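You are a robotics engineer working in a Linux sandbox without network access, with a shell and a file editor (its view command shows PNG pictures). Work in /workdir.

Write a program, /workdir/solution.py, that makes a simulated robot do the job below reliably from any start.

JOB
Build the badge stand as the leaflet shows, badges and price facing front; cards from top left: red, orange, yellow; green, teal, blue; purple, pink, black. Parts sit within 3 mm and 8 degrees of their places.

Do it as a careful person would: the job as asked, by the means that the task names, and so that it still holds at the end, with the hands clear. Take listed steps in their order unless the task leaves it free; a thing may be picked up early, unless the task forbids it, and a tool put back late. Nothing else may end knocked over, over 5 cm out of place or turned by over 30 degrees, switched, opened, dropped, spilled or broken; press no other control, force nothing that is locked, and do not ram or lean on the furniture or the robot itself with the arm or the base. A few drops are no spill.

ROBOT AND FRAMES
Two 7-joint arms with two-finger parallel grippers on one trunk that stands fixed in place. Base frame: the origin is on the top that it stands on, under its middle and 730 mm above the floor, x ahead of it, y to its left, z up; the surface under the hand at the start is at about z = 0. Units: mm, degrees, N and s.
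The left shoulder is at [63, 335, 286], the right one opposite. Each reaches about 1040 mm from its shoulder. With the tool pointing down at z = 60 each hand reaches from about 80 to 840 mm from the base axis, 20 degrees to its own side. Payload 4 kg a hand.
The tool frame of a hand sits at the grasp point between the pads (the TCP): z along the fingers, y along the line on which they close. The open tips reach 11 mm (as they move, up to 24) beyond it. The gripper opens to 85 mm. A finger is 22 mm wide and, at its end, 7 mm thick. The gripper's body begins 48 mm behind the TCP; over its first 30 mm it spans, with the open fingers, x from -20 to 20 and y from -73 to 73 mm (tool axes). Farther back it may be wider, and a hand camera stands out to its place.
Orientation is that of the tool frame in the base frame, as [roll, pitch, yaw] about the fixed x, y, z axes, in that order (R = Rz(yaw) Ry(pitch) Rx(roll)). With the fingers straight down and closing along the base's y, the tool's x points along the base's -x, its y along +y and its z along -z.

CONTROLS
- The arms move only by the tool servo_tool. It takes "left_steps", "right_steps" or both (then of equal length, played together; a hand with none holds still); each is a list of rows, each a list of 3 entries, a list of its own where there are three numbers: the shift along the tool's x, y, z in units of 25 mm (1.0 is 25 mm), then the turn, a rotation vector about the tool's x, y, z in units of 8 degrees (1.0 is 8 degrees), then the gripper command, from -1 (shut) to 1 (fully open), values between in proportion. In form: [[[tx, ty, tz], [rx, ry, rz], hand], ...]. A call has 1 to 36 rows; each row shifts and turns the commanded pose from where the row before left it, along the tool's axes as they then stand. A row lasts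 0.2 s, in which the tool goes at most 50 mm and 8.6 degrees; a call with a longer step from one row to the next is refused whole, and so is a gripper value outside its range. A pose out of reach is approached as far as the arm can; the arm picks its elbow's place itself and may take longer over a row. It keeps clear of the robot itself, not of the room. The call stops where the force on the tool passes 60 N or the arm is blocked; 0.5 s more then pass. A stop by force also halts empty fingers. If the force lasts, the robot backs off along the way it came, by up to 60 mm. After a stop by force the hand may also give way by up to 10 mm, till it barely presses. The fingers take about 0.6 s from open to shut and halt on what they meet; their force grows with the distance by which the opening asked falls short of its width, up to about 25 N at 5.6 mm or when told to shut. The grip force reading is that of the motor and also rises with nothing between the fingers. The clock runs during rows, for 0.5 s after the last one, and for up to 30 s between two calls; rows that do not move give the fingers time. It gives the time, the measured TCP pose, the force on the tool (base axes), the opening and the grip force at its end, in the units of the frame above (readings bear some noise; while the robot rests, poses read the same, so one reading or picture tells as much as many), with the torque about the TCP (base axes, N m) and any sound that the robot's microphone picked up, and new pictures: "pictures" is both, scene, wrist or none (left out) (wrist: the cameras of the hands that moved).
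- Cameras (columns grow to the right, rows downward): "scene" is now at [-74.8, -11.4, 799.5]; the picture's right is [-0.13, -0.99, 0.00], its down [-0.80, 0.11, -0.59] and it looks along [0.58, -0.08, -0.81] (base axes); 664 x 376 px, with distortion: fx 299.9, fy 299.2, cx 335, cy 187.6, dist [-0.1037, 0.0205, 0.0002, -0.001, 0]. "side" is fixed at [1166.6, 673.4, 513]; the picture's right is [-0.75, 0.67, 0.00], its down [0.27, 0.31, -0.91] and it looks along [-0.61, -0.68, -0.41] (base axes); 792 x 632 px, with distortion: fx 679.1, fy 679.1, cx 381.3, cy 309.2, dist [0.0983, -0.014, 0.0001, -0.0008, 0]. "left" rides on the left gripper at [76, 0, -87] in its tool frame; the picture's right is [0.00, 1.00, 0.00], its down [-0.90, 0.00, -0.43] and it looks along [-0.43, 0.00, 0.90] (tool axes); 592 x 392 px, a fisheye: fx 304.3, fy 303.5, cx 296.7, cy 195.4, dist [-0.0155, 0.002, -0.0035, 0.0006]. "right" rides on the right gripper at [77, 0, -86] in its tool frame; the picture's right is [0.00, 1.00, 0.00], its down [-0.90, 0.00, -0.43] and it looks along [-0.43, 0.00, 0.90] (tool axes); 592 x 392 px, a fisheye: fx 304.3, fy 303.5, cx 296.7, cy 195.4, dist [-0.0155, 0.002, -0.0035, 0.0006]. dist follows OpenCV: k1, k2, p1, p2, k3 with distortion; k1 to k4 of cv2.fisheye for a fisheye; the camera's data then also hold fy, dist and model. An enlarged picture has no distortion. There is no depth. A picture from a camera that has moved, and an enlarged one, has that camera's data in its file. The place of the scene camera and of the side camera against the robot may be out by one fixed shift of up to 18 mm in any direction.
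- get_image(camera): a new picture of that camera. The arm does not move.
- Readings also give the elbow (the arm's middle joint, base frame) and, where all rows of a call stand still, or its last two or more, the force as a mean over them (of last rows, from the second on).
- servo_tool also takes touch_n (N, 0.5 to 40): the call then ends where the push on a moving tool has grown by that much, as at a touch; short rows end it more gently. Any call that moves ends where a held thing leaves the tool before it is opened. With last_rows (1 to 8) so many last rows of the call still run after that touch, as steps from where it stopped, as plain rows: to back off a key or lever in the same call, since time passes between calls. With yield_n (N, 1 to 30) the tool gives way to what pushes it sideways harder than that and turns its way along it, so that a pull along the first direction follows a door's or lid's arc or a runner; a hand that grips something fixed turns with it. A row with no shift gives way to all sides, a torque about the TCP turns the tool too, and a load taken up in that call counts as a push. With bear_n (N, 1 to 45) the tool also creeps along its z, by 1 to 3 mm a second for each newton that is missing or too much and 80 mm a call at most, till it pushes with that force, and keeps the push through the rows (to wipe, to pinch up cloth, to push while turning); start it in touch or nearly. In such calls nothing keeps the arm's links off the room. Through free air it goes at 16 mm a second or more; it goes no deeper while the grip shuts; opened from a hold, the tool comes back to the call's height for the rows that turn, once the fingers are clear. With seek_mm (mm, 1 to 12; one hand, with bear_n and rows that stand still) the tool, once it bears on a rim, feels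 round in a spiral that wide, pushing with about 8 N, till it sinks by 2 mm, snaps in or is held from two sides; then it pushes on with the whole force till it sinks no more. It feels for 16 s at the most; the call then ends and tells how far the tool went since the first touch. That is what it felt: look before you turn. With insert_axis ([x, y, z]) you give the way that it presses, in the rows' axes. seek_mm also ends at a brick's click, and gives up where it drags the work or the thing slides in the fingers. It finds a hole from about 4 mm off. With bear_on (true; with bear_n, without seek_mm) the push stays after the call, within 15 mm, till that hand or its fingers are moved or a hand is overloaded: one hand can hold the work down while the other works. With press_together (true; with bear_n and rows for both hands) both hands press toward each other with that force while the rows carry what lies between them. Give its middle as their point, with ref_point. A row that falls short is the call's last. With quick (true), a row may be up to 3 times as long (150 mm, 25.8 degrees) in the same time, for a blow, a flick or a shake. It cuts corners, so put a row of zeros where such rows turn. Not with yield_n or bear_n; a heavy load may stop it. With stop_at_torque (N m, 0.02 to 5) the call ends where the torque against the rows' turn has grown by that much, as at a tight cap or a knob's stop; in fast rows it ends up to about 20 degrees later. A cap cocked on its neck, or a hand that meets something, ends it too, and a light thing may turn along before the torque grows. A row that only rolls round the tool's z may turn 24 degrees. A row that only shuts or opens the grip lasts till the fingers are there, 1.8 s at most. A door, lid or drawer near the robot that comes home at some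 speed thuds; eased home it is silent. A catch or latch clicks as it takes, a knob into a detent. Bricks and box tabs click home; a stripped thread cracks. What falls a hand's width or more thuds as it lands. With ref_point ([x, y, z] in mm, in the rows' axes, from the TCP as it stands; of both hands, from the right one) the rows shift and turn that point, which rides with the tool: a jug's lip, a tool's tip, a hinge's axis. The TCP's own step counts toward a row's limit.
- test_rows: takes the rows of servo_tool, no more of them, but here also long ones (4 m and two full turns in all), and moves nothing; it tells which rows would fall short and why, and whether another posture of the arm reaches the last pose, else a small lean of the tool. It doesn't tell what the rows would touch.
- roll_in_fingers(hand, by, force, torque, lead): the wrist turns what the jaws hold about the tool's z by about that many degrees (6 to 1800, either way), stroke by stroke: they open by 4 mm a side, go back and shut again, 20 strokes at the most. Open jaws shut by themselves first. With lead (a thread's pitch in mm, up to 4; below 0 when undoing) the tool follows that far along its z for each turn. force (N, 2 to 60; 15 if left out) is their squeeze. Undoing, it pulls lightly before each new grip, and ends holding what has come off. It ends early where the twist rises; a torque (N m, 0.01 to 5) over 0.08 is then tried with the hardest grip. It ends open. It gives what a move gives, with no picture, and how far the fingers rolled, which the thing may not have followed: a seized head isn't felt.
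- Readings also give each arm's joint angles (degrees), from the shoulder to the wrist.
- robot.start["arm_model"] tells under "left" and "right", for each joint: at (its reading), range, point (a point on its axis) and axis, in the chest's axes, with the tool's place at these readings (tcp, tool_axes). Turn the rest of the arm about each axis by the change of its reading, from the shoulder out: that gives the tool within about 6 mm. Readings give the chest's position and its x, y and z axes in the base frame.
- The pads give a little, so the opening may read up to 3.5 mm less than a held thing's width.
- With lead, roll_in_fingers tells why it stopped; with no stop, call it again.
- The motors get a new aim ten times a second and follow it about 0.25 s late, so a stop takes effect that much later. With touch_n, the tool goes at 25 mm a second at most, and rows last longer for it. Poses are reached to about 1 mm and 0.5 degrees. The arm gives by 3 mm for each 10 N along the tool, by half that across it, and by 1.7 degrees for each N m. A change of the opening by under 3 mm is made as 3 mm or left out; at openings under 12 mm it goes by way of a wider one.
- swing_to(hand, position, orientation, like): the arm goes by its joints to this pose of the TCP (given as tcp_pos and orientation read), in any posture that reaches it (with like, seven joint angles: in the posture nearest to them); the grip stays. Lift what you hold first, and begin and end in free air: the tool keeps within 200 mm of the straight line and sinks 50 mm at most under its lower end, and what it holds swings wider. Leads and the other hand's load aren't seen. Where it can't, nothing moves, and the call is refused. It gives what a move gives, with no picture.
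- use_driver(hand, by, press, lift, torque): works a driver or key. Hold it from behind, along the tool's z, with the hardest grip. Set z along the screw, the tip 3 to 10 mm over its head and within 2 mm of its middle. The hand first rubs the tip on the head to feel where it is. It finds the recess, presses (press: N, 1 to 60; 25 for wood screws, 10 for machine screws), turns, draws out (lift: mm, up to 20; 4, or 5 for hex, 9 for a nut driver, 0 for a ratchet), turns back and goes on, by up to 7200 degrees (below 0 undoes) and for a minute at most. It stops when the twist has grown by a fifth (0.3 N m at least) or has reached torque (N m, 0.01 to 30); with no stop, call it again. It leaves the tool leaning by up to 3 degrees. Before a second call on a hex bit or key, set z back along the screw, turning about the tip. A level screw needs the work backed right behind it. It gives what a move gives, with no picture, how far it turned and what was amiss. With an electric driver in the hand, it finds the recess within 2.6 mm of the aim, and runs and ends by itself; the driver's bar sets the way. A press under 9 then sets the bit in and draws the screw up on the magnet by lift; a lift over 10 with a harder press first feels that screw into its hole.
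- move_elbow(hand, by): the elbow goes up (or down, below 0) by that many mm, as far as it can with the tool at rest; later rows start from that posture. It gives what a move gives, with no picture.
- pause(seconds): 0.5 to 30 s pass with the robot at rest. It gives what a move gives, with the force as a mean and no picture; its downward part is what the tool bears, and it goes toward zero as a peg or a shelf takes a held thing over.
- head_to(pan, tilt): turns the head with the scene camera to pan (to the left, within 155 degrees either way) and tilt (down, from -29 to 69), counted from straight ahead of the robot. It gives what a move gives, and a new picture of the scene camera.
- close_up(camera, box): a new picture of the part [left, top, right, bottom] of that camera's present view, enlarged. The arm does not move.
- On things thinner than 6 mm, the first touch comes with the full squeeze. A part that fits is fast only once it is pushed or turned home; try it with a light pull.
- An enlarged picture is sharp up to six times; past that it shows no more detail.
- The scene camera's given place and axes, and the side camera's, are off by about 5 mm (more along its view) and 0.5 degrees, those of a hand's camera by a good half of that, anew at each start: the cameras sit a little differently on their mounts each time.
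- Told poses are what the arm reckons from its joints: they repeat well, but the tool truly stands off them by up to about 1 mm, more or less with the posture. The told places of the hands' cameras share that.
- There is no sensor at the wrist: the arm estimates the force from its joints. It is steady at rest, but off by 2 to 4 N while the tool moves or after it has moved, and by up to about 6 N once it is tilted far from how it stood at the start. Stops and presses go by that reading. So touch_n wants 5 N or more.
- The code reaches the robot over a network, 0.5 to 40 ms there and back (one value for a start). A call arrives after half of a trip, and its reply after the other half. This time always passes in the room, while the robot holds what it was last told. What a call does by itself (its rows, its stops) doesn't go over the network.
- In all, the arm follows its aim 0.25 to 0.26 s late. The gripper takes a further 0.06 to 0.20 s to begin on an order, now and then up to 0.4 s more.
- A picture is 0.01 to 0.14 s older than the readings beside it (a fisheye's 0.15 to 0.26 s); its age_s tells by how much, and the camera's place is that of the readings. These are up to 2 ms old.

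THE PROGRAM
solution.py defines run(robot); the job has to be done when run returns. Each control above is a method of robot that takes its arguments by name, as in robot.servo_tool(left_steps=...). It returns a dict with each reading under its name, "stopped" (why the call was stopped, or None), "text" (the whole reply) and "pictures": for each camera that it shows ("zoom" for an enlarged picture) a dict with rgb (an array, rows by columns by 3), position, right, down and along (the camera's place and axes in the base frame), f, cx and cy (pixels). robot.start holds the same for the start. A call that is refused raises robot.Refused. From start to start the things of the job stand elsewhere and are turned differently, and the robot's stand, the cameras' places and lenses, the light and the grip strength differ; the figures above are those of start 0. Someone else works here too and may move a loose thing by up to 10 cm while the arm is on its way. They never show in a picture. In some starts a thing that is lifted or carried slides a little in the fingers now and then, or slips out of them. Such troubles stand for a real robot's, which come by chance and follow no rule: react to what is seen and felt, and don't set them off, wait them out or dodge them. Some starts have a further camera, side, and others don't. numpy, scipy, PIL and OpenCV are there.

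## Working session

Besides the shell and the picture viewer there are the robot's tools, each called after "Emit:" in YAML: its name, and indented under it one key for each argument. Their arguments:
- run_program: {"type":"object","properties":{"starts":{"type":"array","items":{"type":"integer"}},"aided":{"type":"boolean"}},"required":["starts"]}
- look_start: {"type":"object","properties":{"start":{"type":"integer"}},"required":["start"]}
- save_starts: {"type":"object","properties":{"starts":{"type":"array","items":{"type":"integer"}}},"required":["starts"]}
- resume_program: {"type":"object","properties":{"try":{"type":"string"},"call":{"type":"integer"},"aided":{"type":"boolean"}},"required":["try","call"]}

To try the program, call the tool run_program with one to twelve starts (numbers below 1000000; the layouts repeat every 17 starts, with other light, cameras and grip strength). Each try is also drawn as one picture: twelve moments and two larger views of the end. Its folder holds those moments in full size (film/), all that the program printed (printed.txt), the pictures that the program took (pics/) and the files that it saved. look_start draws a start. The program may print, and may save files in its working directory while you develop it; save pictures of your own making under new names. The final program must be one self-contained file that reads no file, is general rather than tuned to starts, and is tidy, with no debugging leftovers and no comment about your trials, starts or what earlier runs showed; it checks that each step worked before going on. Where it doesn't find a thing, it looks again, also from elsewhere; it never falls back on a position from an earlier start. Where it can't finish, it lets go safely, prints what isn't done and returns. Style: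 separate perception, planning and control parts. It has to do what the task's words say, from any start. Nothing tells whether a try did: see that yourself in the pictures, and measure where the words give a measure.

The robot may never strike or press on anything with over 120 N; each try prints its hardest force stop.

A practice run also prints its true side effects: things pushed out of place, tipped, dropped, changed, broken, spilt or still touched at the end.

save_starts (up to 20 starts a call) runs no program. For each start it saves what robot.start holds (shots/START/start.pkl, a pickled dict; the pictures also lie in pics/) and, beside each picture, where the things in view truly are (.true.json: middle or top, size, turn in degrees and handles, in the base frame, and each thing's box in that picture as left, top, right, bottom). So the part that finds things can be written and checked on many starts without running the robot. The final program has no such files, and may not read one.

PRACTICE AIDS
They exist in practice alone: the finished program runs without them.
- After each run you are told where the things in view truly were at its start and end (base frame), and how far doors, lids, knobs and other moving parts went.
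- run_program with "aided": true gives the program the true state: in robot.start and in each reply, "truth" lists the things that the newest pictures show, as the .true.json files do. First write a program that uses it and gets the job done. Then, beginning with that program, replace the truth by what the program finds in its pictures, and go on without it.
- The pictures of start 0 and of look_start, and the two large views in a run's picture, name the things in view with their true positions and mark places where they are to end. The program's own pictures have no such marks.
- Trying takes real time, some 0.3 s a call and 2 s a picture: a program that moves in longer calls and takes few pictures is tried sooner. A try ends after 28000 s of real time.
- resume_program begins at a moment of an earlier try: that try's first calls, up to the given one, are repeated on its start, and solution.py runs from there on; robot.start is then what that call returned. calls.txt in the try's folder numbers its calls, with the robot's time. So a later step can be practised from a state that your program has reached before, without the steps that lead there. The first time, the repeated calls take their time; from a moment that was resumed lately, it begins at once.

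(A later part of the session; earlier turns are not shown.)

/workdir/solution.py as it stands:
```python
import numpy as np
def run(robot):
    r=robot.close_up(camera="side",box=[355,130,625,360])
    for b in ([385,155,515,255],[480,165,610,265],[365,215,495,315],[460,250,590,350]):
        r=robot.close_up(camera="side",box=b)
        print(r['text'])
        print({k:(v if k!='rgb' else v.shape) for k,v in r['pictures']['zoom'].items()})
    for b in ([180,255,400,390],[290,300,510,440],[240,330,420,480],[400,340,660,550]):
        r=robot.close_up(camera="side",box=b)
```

View /workdir/runs/002_start0/film.png

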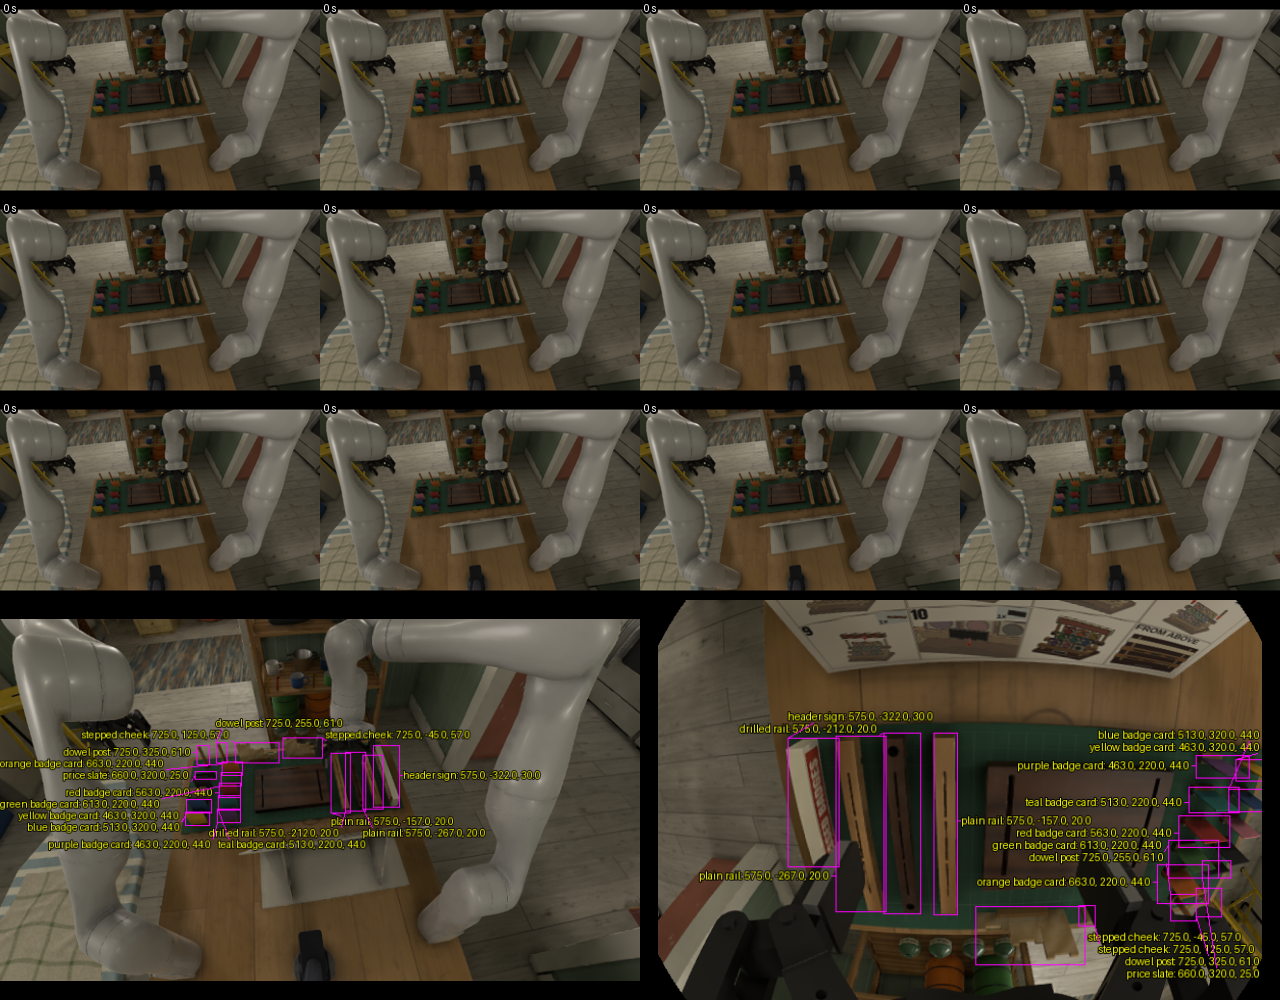

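View /workdir/runs/002_start0/pics/001_zoom.png

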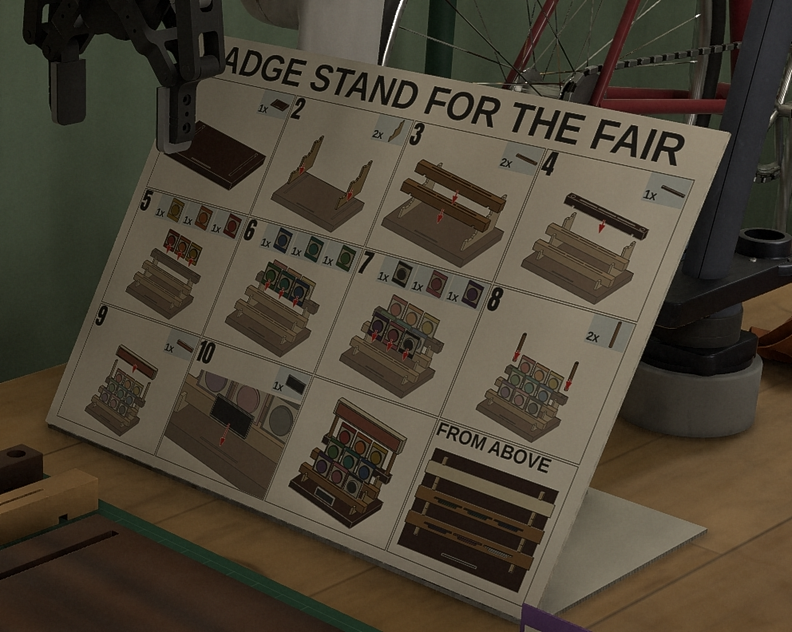

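View /workdir/runs/002_start0/pics/002_zoom.png

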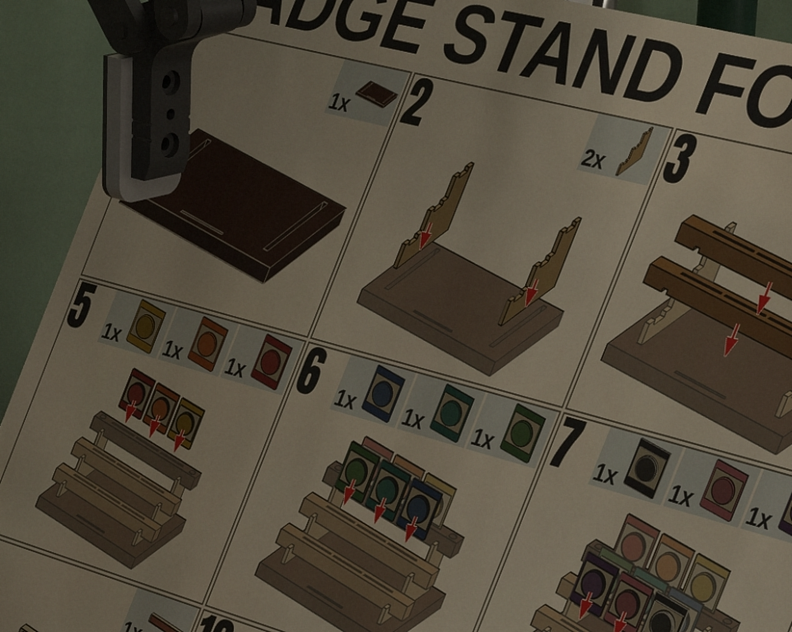

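View /workdir/runs/002_start0/pics/003_zoom.png

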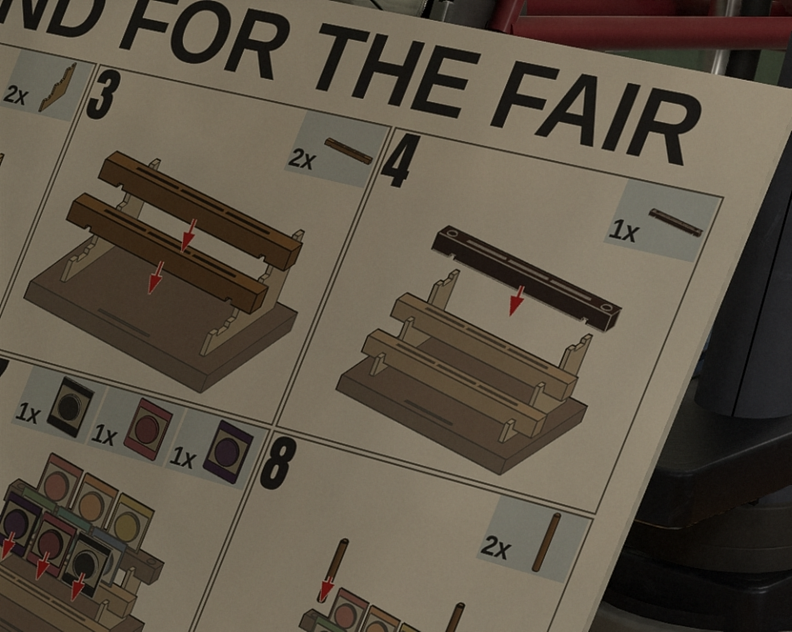

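View /workdir/runs/002_start0/pics/004_zoom.png

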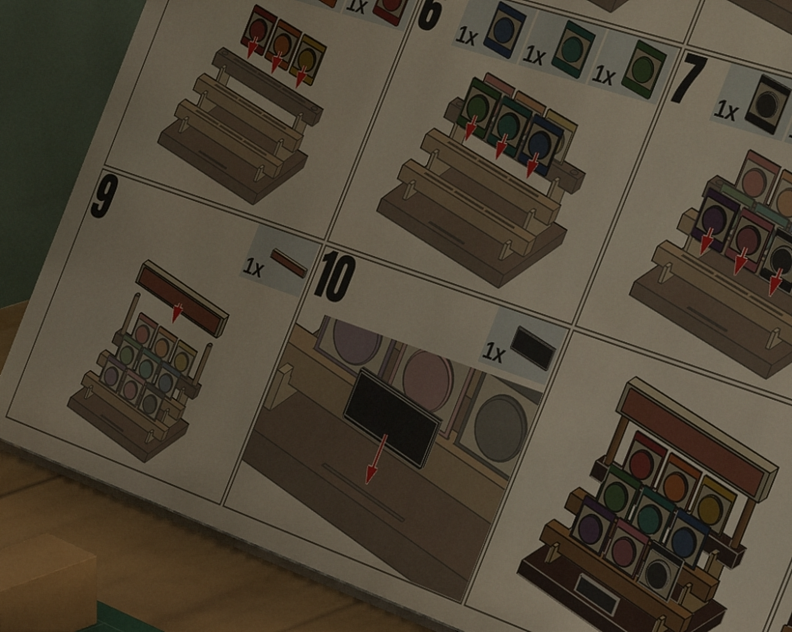

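View /workdir/runs/002_start0/pics/005_zoom.png

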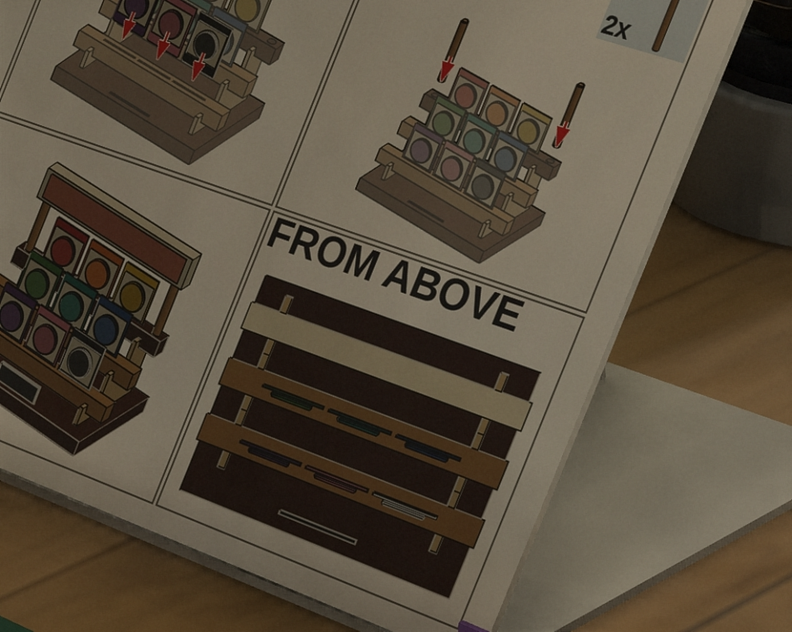

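View /workdir/runs/002_start0/pics/006_zoom.png

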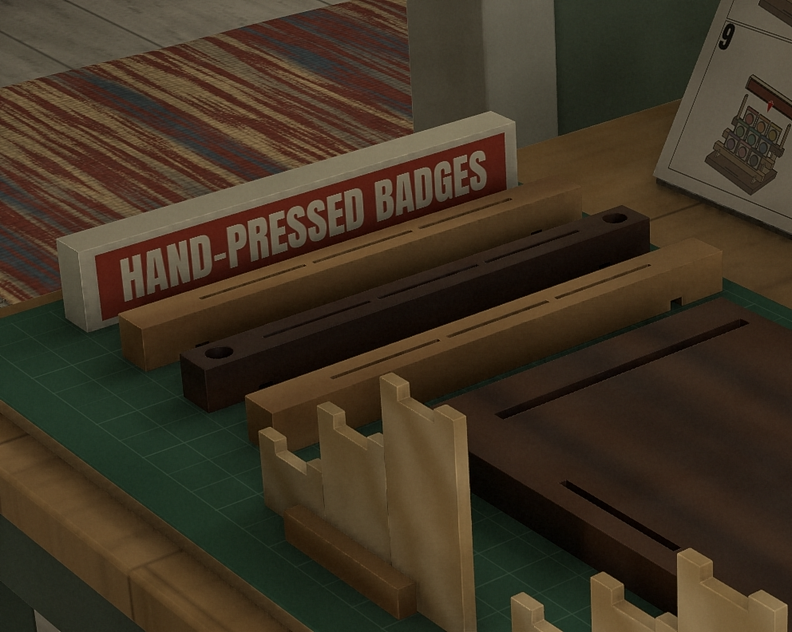

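View /workdir/runs/002_start0/pics/008_zoom.png

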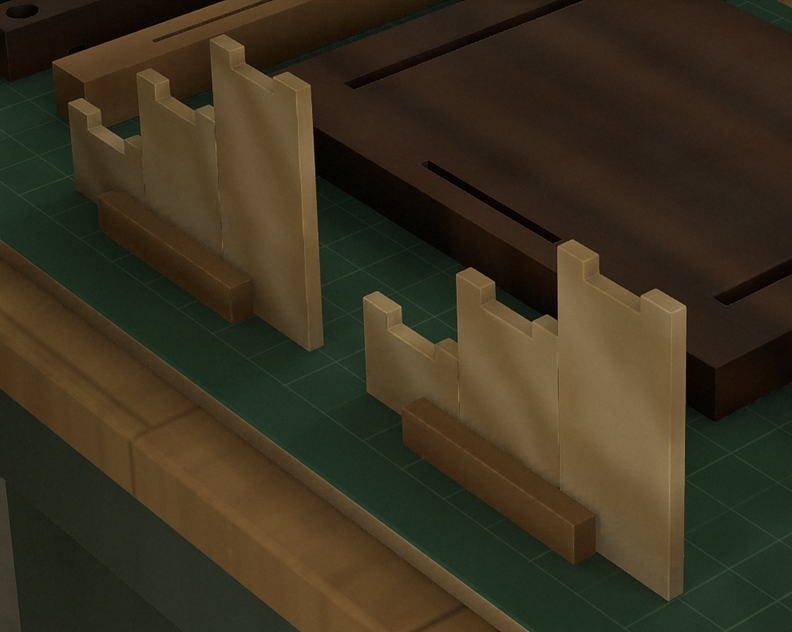

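View /workdir/runs/002_start0/pics/009_zoom.png

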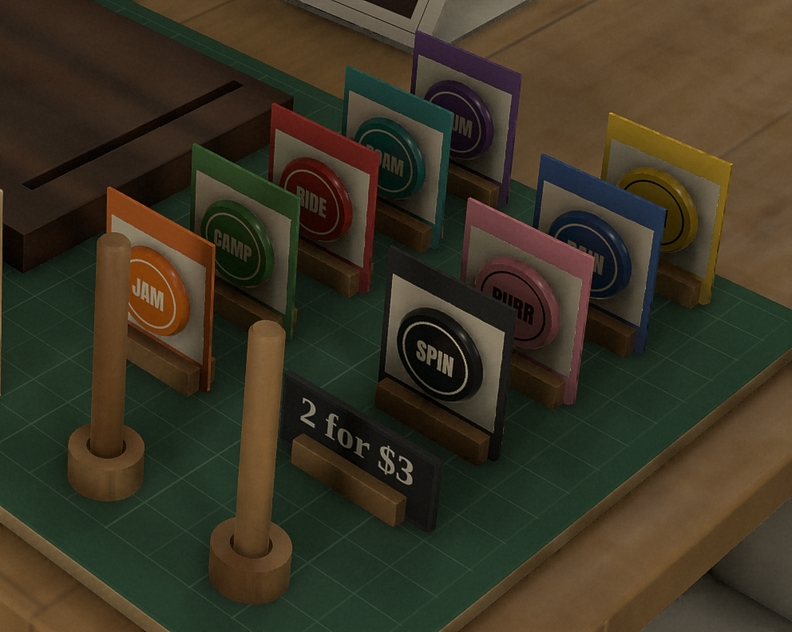

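```bash
cd /workdir; python3 -c "
import cv2,numpy as np
ims=[cv2.imread(f'shots/{s}/pics/000_side.png') for s in range(17)]
sel=[1,4,7,11,13,14,15,16,10]
ims=[cv2.resize(ims[s],(594,474),interpolation=cv2.INTER_AREA) for s in sel]
for i,s in zip(ims,sel): cv2.putText(i,str(s),(10,30),0,1,(0,255,255),2)
cv2.imwrite('/tmp/m.png',np.vstack([np.hstack(ims[i*3:i*3+3]) for i in range(3)]))
"
```

```text
(no output)
```

View /tmp/m.png

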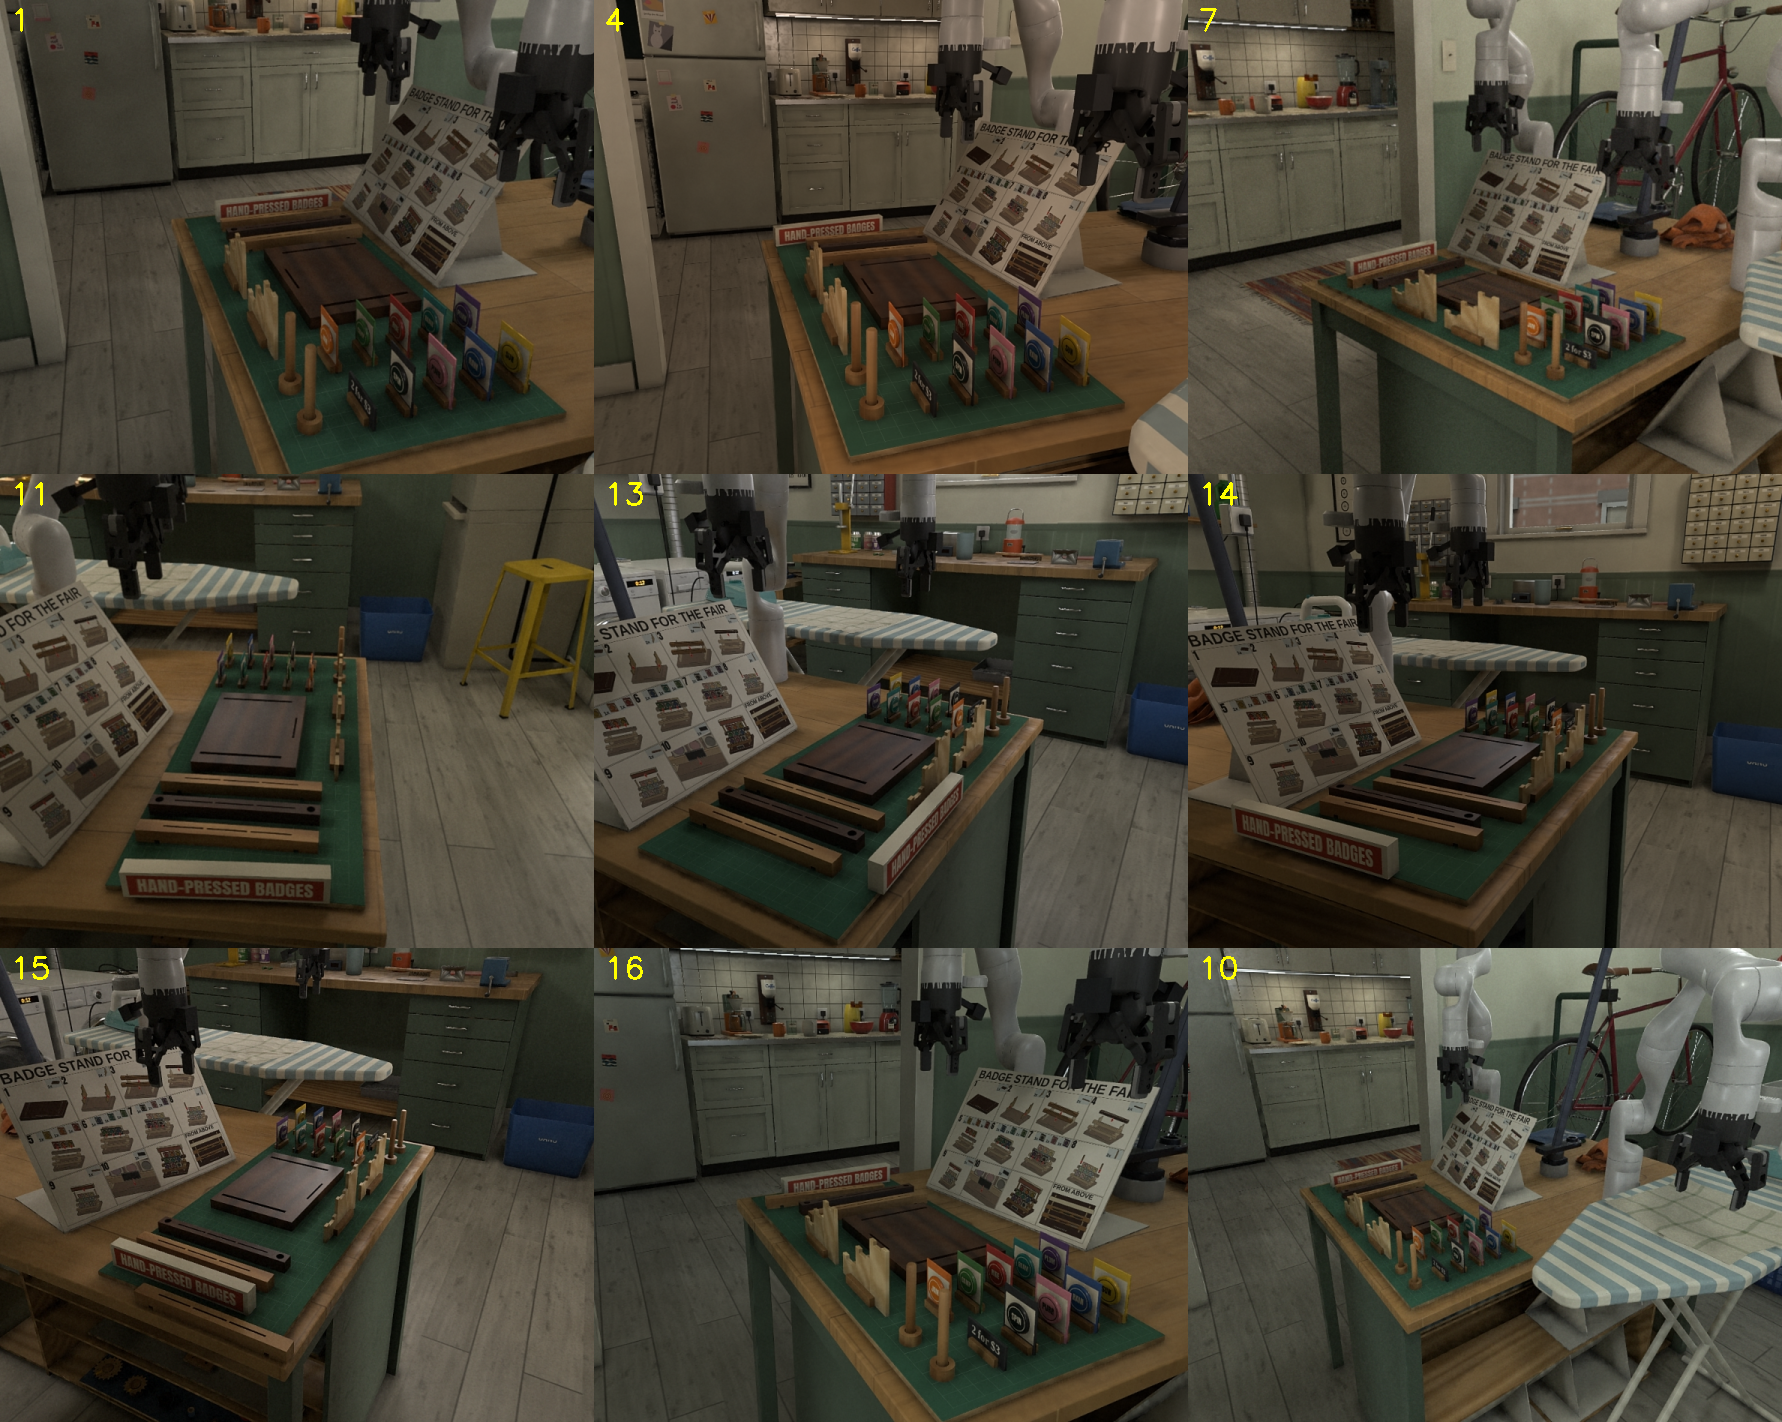

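```bash
cd /workdir; python3 -c "
import pickle
for s in range(17):
    st=pickle.load(open(f'shots/{s}/start.pkl','rb'))
    p=st['pictures']
    print(s,st['left_joint angles'],st['right_joint angles'],p['left']['f'],p['left']['rgb'].shape,p['scene']['f'],p['scene']['position'])
"
mkdir -p dev; cat > dev/lib0.py <<'E'
import numpy as np, cv2, pickle, math
from scipy.spatial.transform import Rotation as Rot
def rpy(o): return Rot.from_euler('xyz',o,degrees=True).as_matrix()
def down(heading,pitch=0.0,roll=0.0):
    "pitch>0 swings the fingers towards the heading"
    return Rot.from_euler('z',heading,degrees=True).as_matrix()@Rot.from_euler('y',-pitch,degrees=True).as_matrix()@Rot.from_euler('x',roll,degrees=True).as_matrix()@np.diag([-1.,1,-1])
class X:
    def __init__(s,robot):
        s.r=robot; s.last=robot.start; s.g={'left':1.0,'right':1.0}; s.log=[]
    def pose(s,h): return np.array(s.last[h+'_tcp_pos'],float),rpy(s.last[h+'_orientation'])
    def move(s,h,p,R=None,grip=None,step=40,turn=8,hold=2,**kw):
        p0,R0=s.pose(h)
        if R is None: R=R0
        if grip is not None: s.g[h]=grip
        p=np.array(p,float)
        rv=Rot.from_matrix(R0.T@R).as_rotvec()
        n=max(1,int(math.ceil(max(np.linalg.norm(p-p0)/step,np.degrees(np.linalg.norm(rv))/turn))))
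        rows=[];Rc=R0
        for i in range(n):
            rows.append([list(map(float,Rc.T@(p-p0)/n/25)),list(map(float,np.degrees(rv)/n/8)),s.g[h]])
            Rc=Rc@Rot.from_rotvec(rv/n).as_matrix()
        rows+=[[[0,0,0],[0,0,0],s.g[h]]]*hold
        while rows:
            s.last=s.r.servo_tool(**{h+'_steps':rows[:36]},pictures='none',**kw); rows=rows[36:]
        q,Q=s.pose(h)
        print(h,'to',p,'err',np.round(q-p,2),np.round(np.degrees(Rot.from_matrix(Q@R.T).as_rotvec()),2),s.last['stopped'],s.last[h+'_joint angles'],s.last[h+'_ft_force'],s.last[h+'_gripper_width'],'t',s.last['t'])
        return s.last
    def pic(s,cam,box=None,tag=''):
        r=s.r.get_image(camera=cam) if box is None else s.r.close_up(camera=cam,box=[float(b) for b in box])
        p=dict(r['pictures']['zoom' if box is not None else cam])
        p['cam']=cam;p['tag']=tag;p['box']=box;p['truth']=r.get('truth')
        if cam in('left','right'): p['tcp']=s.pose(cam)
        s.log.append(p); return p
    def save(s,name='log.pkl'): pickle.dump(s.log,open(name,'wb'))
E
cat > dev/e1.py <<'E'
def run(robot):
    x=X(robot)
    x.move('right',[450,-330,300],down(0))
    x.move('left',[560,10,200],down(0))
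    print(x.last['text'])
    print(x.last.keys())
    x.move('left',[560,10,200],down(0))
    x.move('left',[560,10,200],down(0))
    x.move('left',[560.3,10,200],down(0))
    x.move('left',[560.3,10.5,200],down(0))
    r=robot.get_image(camera='left');print(r.keys(),r['text'])
    x.pic('left'); x.pic('left',[146,60,446,260]); x.pic('left',[20,10,572,380])
    x.move('left',[575,60,160],down(-90))
    x.pic('left'); x.pic('left',[146,60,446,260])
    x.move('left',[575,60,160],down(-90),grip=-1,hold=6)
    x.pic('left'); x.pic('left',[196,230,396,392])
    x.pic('side',[300,100,700,420])
    x.move('left',[560,10,200],down(-180),grip=1)
    x.pic('left'); x.pic('left',[146,60,446,260])
    x.move('right',[575,-240,150],down(-90))
    x.pic('right'); x.pic('right',[100,20,492,280])
    x.save()
E
cat dev/lib0.py dev/e1.py > solution.py
```

```text
0 [28.4, 31.9, 67.2, 77.4, -29.3, 89.3, -144.3] [0.7, 22.7, -37.5, 91.4, 14.3, 70.8, 139.1] 304.3 (392, 592, 3) 299.9 [-74.8 -11.4 799.5]
1 [-44.6, 41.1, -85.6, 97.1, 41.4, 81.8, 133.1] [8.3, 23.4, -32.6, 83.3, 12.7, 76.9, 138.2] 304.3 (392, 592, 3) 304.7 [-62.7  -6.6 815.2]
2 [-22.0, 22.8, -42.5, 93.9, 16.2, 69.6, 156.0] [33.5, 14.6, -10.2, 83.0, 2.6, 82.7, 136.4] 304.3 (392, 592, 3) 333.0 [-78.3 -19.1 797.1]
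3 [132.5, -36.8, 80.6, 103.6, 36.4, 84.6, 121.8] [19.9, 24.1, -19.6, 80.0, 8.1, 77.2, 140.2] 304.3 (392, 592, 3) 294.9 [-78.3 -11.9 795.6]
4 [123.6, -34.4, 94.3, 103.8, 35.5, 76.2, 141.8] [20.8, 26.5, -20.9, 80.7, 9.5, 74.5, 137.7] 304.3 (392, 592, 3) 297.4 [-76.  -13.7 798.5]
5 [-59.1, 29.1, -102.3, 98.4, 28.5, 88.7, 134.3] [14.8, 21.6, -23.7, 78.8, 8.6, 81.2, 141.6] 304.3 (392, 592, 3) 288.4 [-68.    1.1 807.1]
6 [-48.1, 29.5, -76.7, 95.4, 29.2, 78.8, 147.1] [35.3, 14.6, -8.1, 80.2, 1.9, 85.3, 136.6] 304.3 (392, 592, 3) 287.8 [-69.5  11.  805.8]
7 [-32.7, 26.9, -58.8, 94.4, 24.0, 72.5, 149.2] [7.3, 22.1, -32.5, 82.7, 11.9, 78.6, 139.7] 304.3 (392, 592, 3) 328.0 [-69.8  -3.9 804.6]
8 [-48.9, 37.5, -88.0, 94.5, 37.7, 85.2, 137.7] [3.2, 23.0, -36.8, 87.4, 14.0, 74.3, 138.4] 304.3 (392, 592, 3) 266.7 [-75.4  -0.9 797.9]
9 [-2.4, 9.7, -24.0, 96.5, 4.1, 74.7, 157.6] [13.3, 28.8, -32.5, 83.4, 15.8, 72.4, 132.7] 304.3 (392, 592, 3) 310.0 [-70.4 -15.6 805.6]
10 [-57.3, 24.3, -6.3, 81.3, 2.7, 74.5, -129.0] [33.1, 15.7, -10.9, 87.1, 2.9, 77.4, 135.8] 304.3 (392, 592, 3) 338.2 [-68.3  -2.  806.5]
11 [-52.7, 30.1, -99.6, 96.0, 29.7, 89.6, 131.4] [8.3, 20.7, -30.7, 78.9, 10.5, 83.3, 141.3] 304.3 (392, 592, 3) 335.6 [-68.4   2.4 806.6]
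12 [-28.0, 28.4, -59.8, 87.7, 24.8, 78.2, 146.2] [12.4, 24.3, -29.2, 81.3, 11.9, 77.4, 137.9] 304.3 (392, 592, 3) 280.4 [-6.790e+01  7.000e-01  8.071e+02]
13 [35.8, 25.3, 57.4, 90.7, -21.7, 76.0, -155.5] [30.6, 14.9, -13.2, 87.7, 3.6, 77.7, 135.9] 304.3 (392, 592, 3) 262.8 [-77.3  -9.9 796.5]
14 [-20.9, 14.0, -48.4, 98.0, 10.9, 72.9, 150.2] [2.2, 22.7, -37.2, 88.2, 14.2, 73.8, 138.7] 304.3 (392, 592, 3) 333.9 [-7.200e+01  8.000e-01  8.018e+02]
15 [-41.9, 23.3, 16.5, 80.1, -6.6, 77.5, -121.4] [12.0, 25.9, -29.6, 86.0, 13.2, 71.6, 136.6] 304.3 (392, 592, 3) 273.6 [-77.  -24.5 800.1]
16 [-34.9, 25.5, -62.9, 88.1, 22.9, 80.4, 150.4] [-0.2, 22.5, -40.2, 87.3, 14.8, 75.6, 138.4] 304.3 (392, 592, 3) 273.5 [-72.   10.7 802.6]
```

Emit:
run_program:
  starts: [0]
  aided: true

```text
start 0: the program ran to its end; ended at 22 s after 23 calls; force stops 0; side effects: none; picture: runs/003_start0/film.png
truly, at the start (base frame, mm): stepped cheek middle [725.0, -45.0, 57.0], turned 90.0 degrees; stepped cheek middle [725.0, 125.0, 57.0], turned 90.0 degrees; plain rail middle [575.0, -157.0, 20.0], turned 180.0 degrees; plain rail middle [575.0, -267.0, 20.0], turned 180.0 degrees; drilled rail middle [575.0, -212.0, 20.0], turned 180.0 degrees; dowel post middle [725.0, 255.0, 61.0], turned 90.0 degrees; dowel post middle [725.0, 325.0, 61.0], turned 90.0 degrees; header sign middle [575.0, -322.0, 30.0], turned 180.0 degrees; price slate middle [660.0, 320.0, 25.0], turned 90.0 degrees; red badge card middle [563.0, 220.0, 44.0], turned 90.0 degrees; orange badge card middle [663.0, 220.0, 44.0], turned 90.0 degrees; yellow badge card middle [463.0, 320.0, 44.0], turned 90.0 degrees; green badge card middle [613.0, 220.0, 44.0], turned 90.0 degrees; teal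 badge card middle [513.0, 220.0, 44.0], turned 90.0 degrees; blue badge card middle [513.0, 320.0, 44.0], turned 90.0 degrees; purple badge card middle [463.0, 220.0, 44.0], turned 90.0 degrees
truly, at the end (base frame, mm): stepped cheek middle [725.0, -45.0, 57.0], turned 90.0 degrees; stepped cheek middle [725.0, 125.0, 57.0], turned 90.0 degrees; plain rail middle [575.0, -157.0, 20.0], turned 180.0 degrees; plain rail middle [575.0, -267.0, 20.0], turned 180.0 degrees; drilled rail middle [575.0, -212.0, 20.0], turned 180.0 degrees; dowel post middle [725.0, 255.0, 61.0], turned 90.0 degrees; dowel post middle [725.0, 325.0, 61.0], turned 90.0 degrees; header sign middle [575.0, -322.0, 30.0], turned 180.0 degrees; price slate middle [660.0, 320.0, 25.0], turned 90.0 degrees; red badge card middle [563.0, 220.0, 44.0], turned 90.0 degrees; orange badge card middle [663.0, 220.0, 44.0], turned 90.0 degrees; yellow badge card middle [463.0, 320.0, 44.0], turned 90.0 degrees; green badge card middle [613.0, 220.0, 44.0], turned 90.0 degrees; teal badge card middle [513.0, 220.0, 44.0], turned 90.0 degrees; blue badge card middle [513.0, 320.0, 44.0], turned 90.0 degrees; purple badge card middle [463.0, 220.0, 44.0], turned 90.0 degrees
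79.9, -0.1, -180.0]
left_ft_force: [-1.6, 0.4, 1.6]
left_mean force: [-1.84, 0.11, 2.18]
left_torque: [-0.04, -0.11, -0.09]
left_gripper_width: 85.2
left_finger_force: 0.0
left_joint angles: [61.9, 69.2, 97.8, 63.1, -74.4, 105.9, -175.2]
left_elbow: [256.8, -13.0, 429.3]
right_tcp_pos: [449.8, -330.3, 300.0]
right_orientation: [179.9, 0.0, 179.9]
right_ft_force: [0.0, -0.2, -2.0]
right_mean force: [-0.02, -0.27, -2.07]
right_torque: [0.1, 0.02, -0.04]
right_gripper_width: 85.2
right_finger_force: 0.2
right_joint angles: [-27.2, 15.1, -34.6, 93.3, 8.7, 74.4, 171.0]
right_elbow: [150.9, -383.8, 693.1]
left joints allow a turn about the tool's z of: [360.0, 0.0]
chest position: [-0.1, 0.0, 285.7]
chest axes: [[1.0, 0.0, 0.0], [0.0, 1.0, 0.0], [0.0, 0.0, 1.0]]
head pan, tilt: [-7.6, 53.8]
dict_keys(['stopped', 'text', 't', 'left_tcp_pos', 'left_orientation', 'left_ft_force', 'left_mean force', 'left_torque', 'left_gripper_width', 'left_finger_force', 'left_joint angles', 'left_elbow', 'right_tcp_pos', 'right_orientation', 'right_ft_force', 'right_mean force', 'right_torque', 'right_gripper_width', 'right_finger_force', 'right_joint angles', 'right_elbow', "left joints allow a turn about the tool's z of", 'chest position', 'chest axes', 'head pan, tilt', 'truth', 'pictures'])
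left to [560.  10. 200.] err [0.3 0.  0.5] [-0.1  0.1  0. ] None [61.9, 69.1, 97.7, 63.1, -74.4, 105.9, -175.2] [-1.6, 0.2, 1.6] 85.2 t 6.5
left to [560.  10. 200.] err [ 0.1  0.1 -0.8] [ 0.4 -0.  -0. ] None [62.0, 69.3, 97.8, 62.9, -74.1, 105.9, -175.5] [-1.1, 0.3, 1.9] 85.2 t 7.6
left to [560.3  10.  200. ] err [-0.4  0.1  0.4] [-0.1  0.1  0. ] None [61.9, 69.1, 97.6, 63.2, -74.3, 105.9, -175.2] [-1.2, 0.2, 1.2] 85.2 t 8.7
left to [560.3  10.5 200. ] err [ 0.2 -0.3  0. ] [-0.2 -0.4 -0. ] None [62.3, 69.1, 97.8, 63.8, -74.3, 105.4, -174.9] [-1.8, 0.4, 1.1] 85.2 t 9.8
dict_keys(['stopped', 'text', 'taken', 'truth', 'pictures']) taken
left to [575.  60. 160.] err [ 0.2 -0.3  0.5] [-0.   0.2  0.2] None [59.1, 64.9, 83.8, 70.0, -64.3, 93.3, -79.9] [-1.7, -0.3, 0.4] 85.2 t 13.2
left to [575.  60. 160.] err [-0.4  0.4 -0.2] [-0.1 -0.3 -0.3] None [59.5, 64.7, 83.9, 71.0, -64.3, 92.5, -79.0] [-1.0, 0.3, 1.8] 0.0 t 15.1
left to [560.  10. 200.] err [ 0.5 -0.1 -0.9] [0.3 0.1 0.2] None [60.3, 57.7, 73.2, 62.7, -53.8, 91.6, -2.2] [0.3, -0.6, 4.9] 85.2 t 18.5
right to [ 575. -240.  150.] err [ 0.3  0.1 -0.3] [-0.1  0.1  0.1] None [3.3, 37.9, -11.1, 83.5, 8.0, 59.4, 73.9] [-0.1, 0.1, -0.6] 85.2 t 21.8
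```

```bash
cd /workdir; head -12 runs/003_start0/printed.txt; ls runs/003_start0 runs/003_start0/pics | grep -v json; cat > dev/mont.py <<'E'
import sys,cv2,numpy as np
def mont(files,cols,out='/tmp/m.png',gamma=0.7,scale=1.0):
    ims=[cv2.imread(f) if isinstance(f,str) else f for f in files]
    h=max(i.shape[0] for i in ims);w=max(i.shape[1] for i in ims)
    ims=[np.pad(i,((0,h-i.shape[0]),(0,w-i.shape[1]),(0,0))) for i in ims]
    while len(ims)%cols: ims.append(np.zeros_like(ims[0]))
    m=np.vstack([np.hstack(ims[i:i+cols]) for i in range(0,len(ims),cols)])
    m=((m/255.)**gamma*255).astype(np.uint8)
    if scale!=1: m=cv2.resize(m,None,fx=scale,fy=scale,interpolation=cv2.INTER_AREA)
    cv2.imwrite(out,m)
if __name__=='__main__': mont(sys.argv[2:],int(sys.argv[1]))
E
python3 dev/mont.py 3 $(ls runs/003_start0/pics/*.png | grep -v 000_ | tail -n 12 | grep -v xx | sed -n '1,7p;11,12p')
```

```text
right to [ 450. -330.  300.] err [-0.2 -0.6  0.1] [ 0.1 -0.  -0.1] None [-27.2, 15.0, -34.6, 93.3, 8.7, 74.4, 171.1] [0.0, -0.3, -2.0] 85.2 t 2.0
left to [560.  10. 200.] err [ 0.2 -0.2  0.2] [-0.1  0.1  0. ] None [61.9, 69.2, 97.8, 63.1, -74.4, 105.9, -175.2] [-1.6, 0.4, 1.6] 85.2 t 5.4
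t: 5.4
left_tcp_pos: [560.2, 9.8, 200.2]
left_orientation: [-179.9, -0.1, -180.0]
left_ft_force: [-1.6, 0.4, 1.6]
left_mean force: [-1.84, 0.11, 2.18]
left_torque: [-0.04, -0.11, -0.09]
left_gripper_width: 85.2
left_finger_force: 0.0
left_joint angles: [61.9, 69.2, 97.8, 63.1, -74.4, 105.9, -175.2]
left_elbow: [256.8, -13.0, 429.3]
runs/003_start0:
calls.txt
film
film.png
log.pkl
pics
printed.txt
solution.py

runs/003_start0/pics:
000_left.png
000_right.png
000_scene.png
000_side.png
008_left.png
009_left.png
010_zoom.png
011_zoom.png
014_left.png
015_zoom.png
017_left.png
018_zoom.png
019_zoom.png
022_left.png
023_zoom.png
025_right.png
026_zoom.png
```

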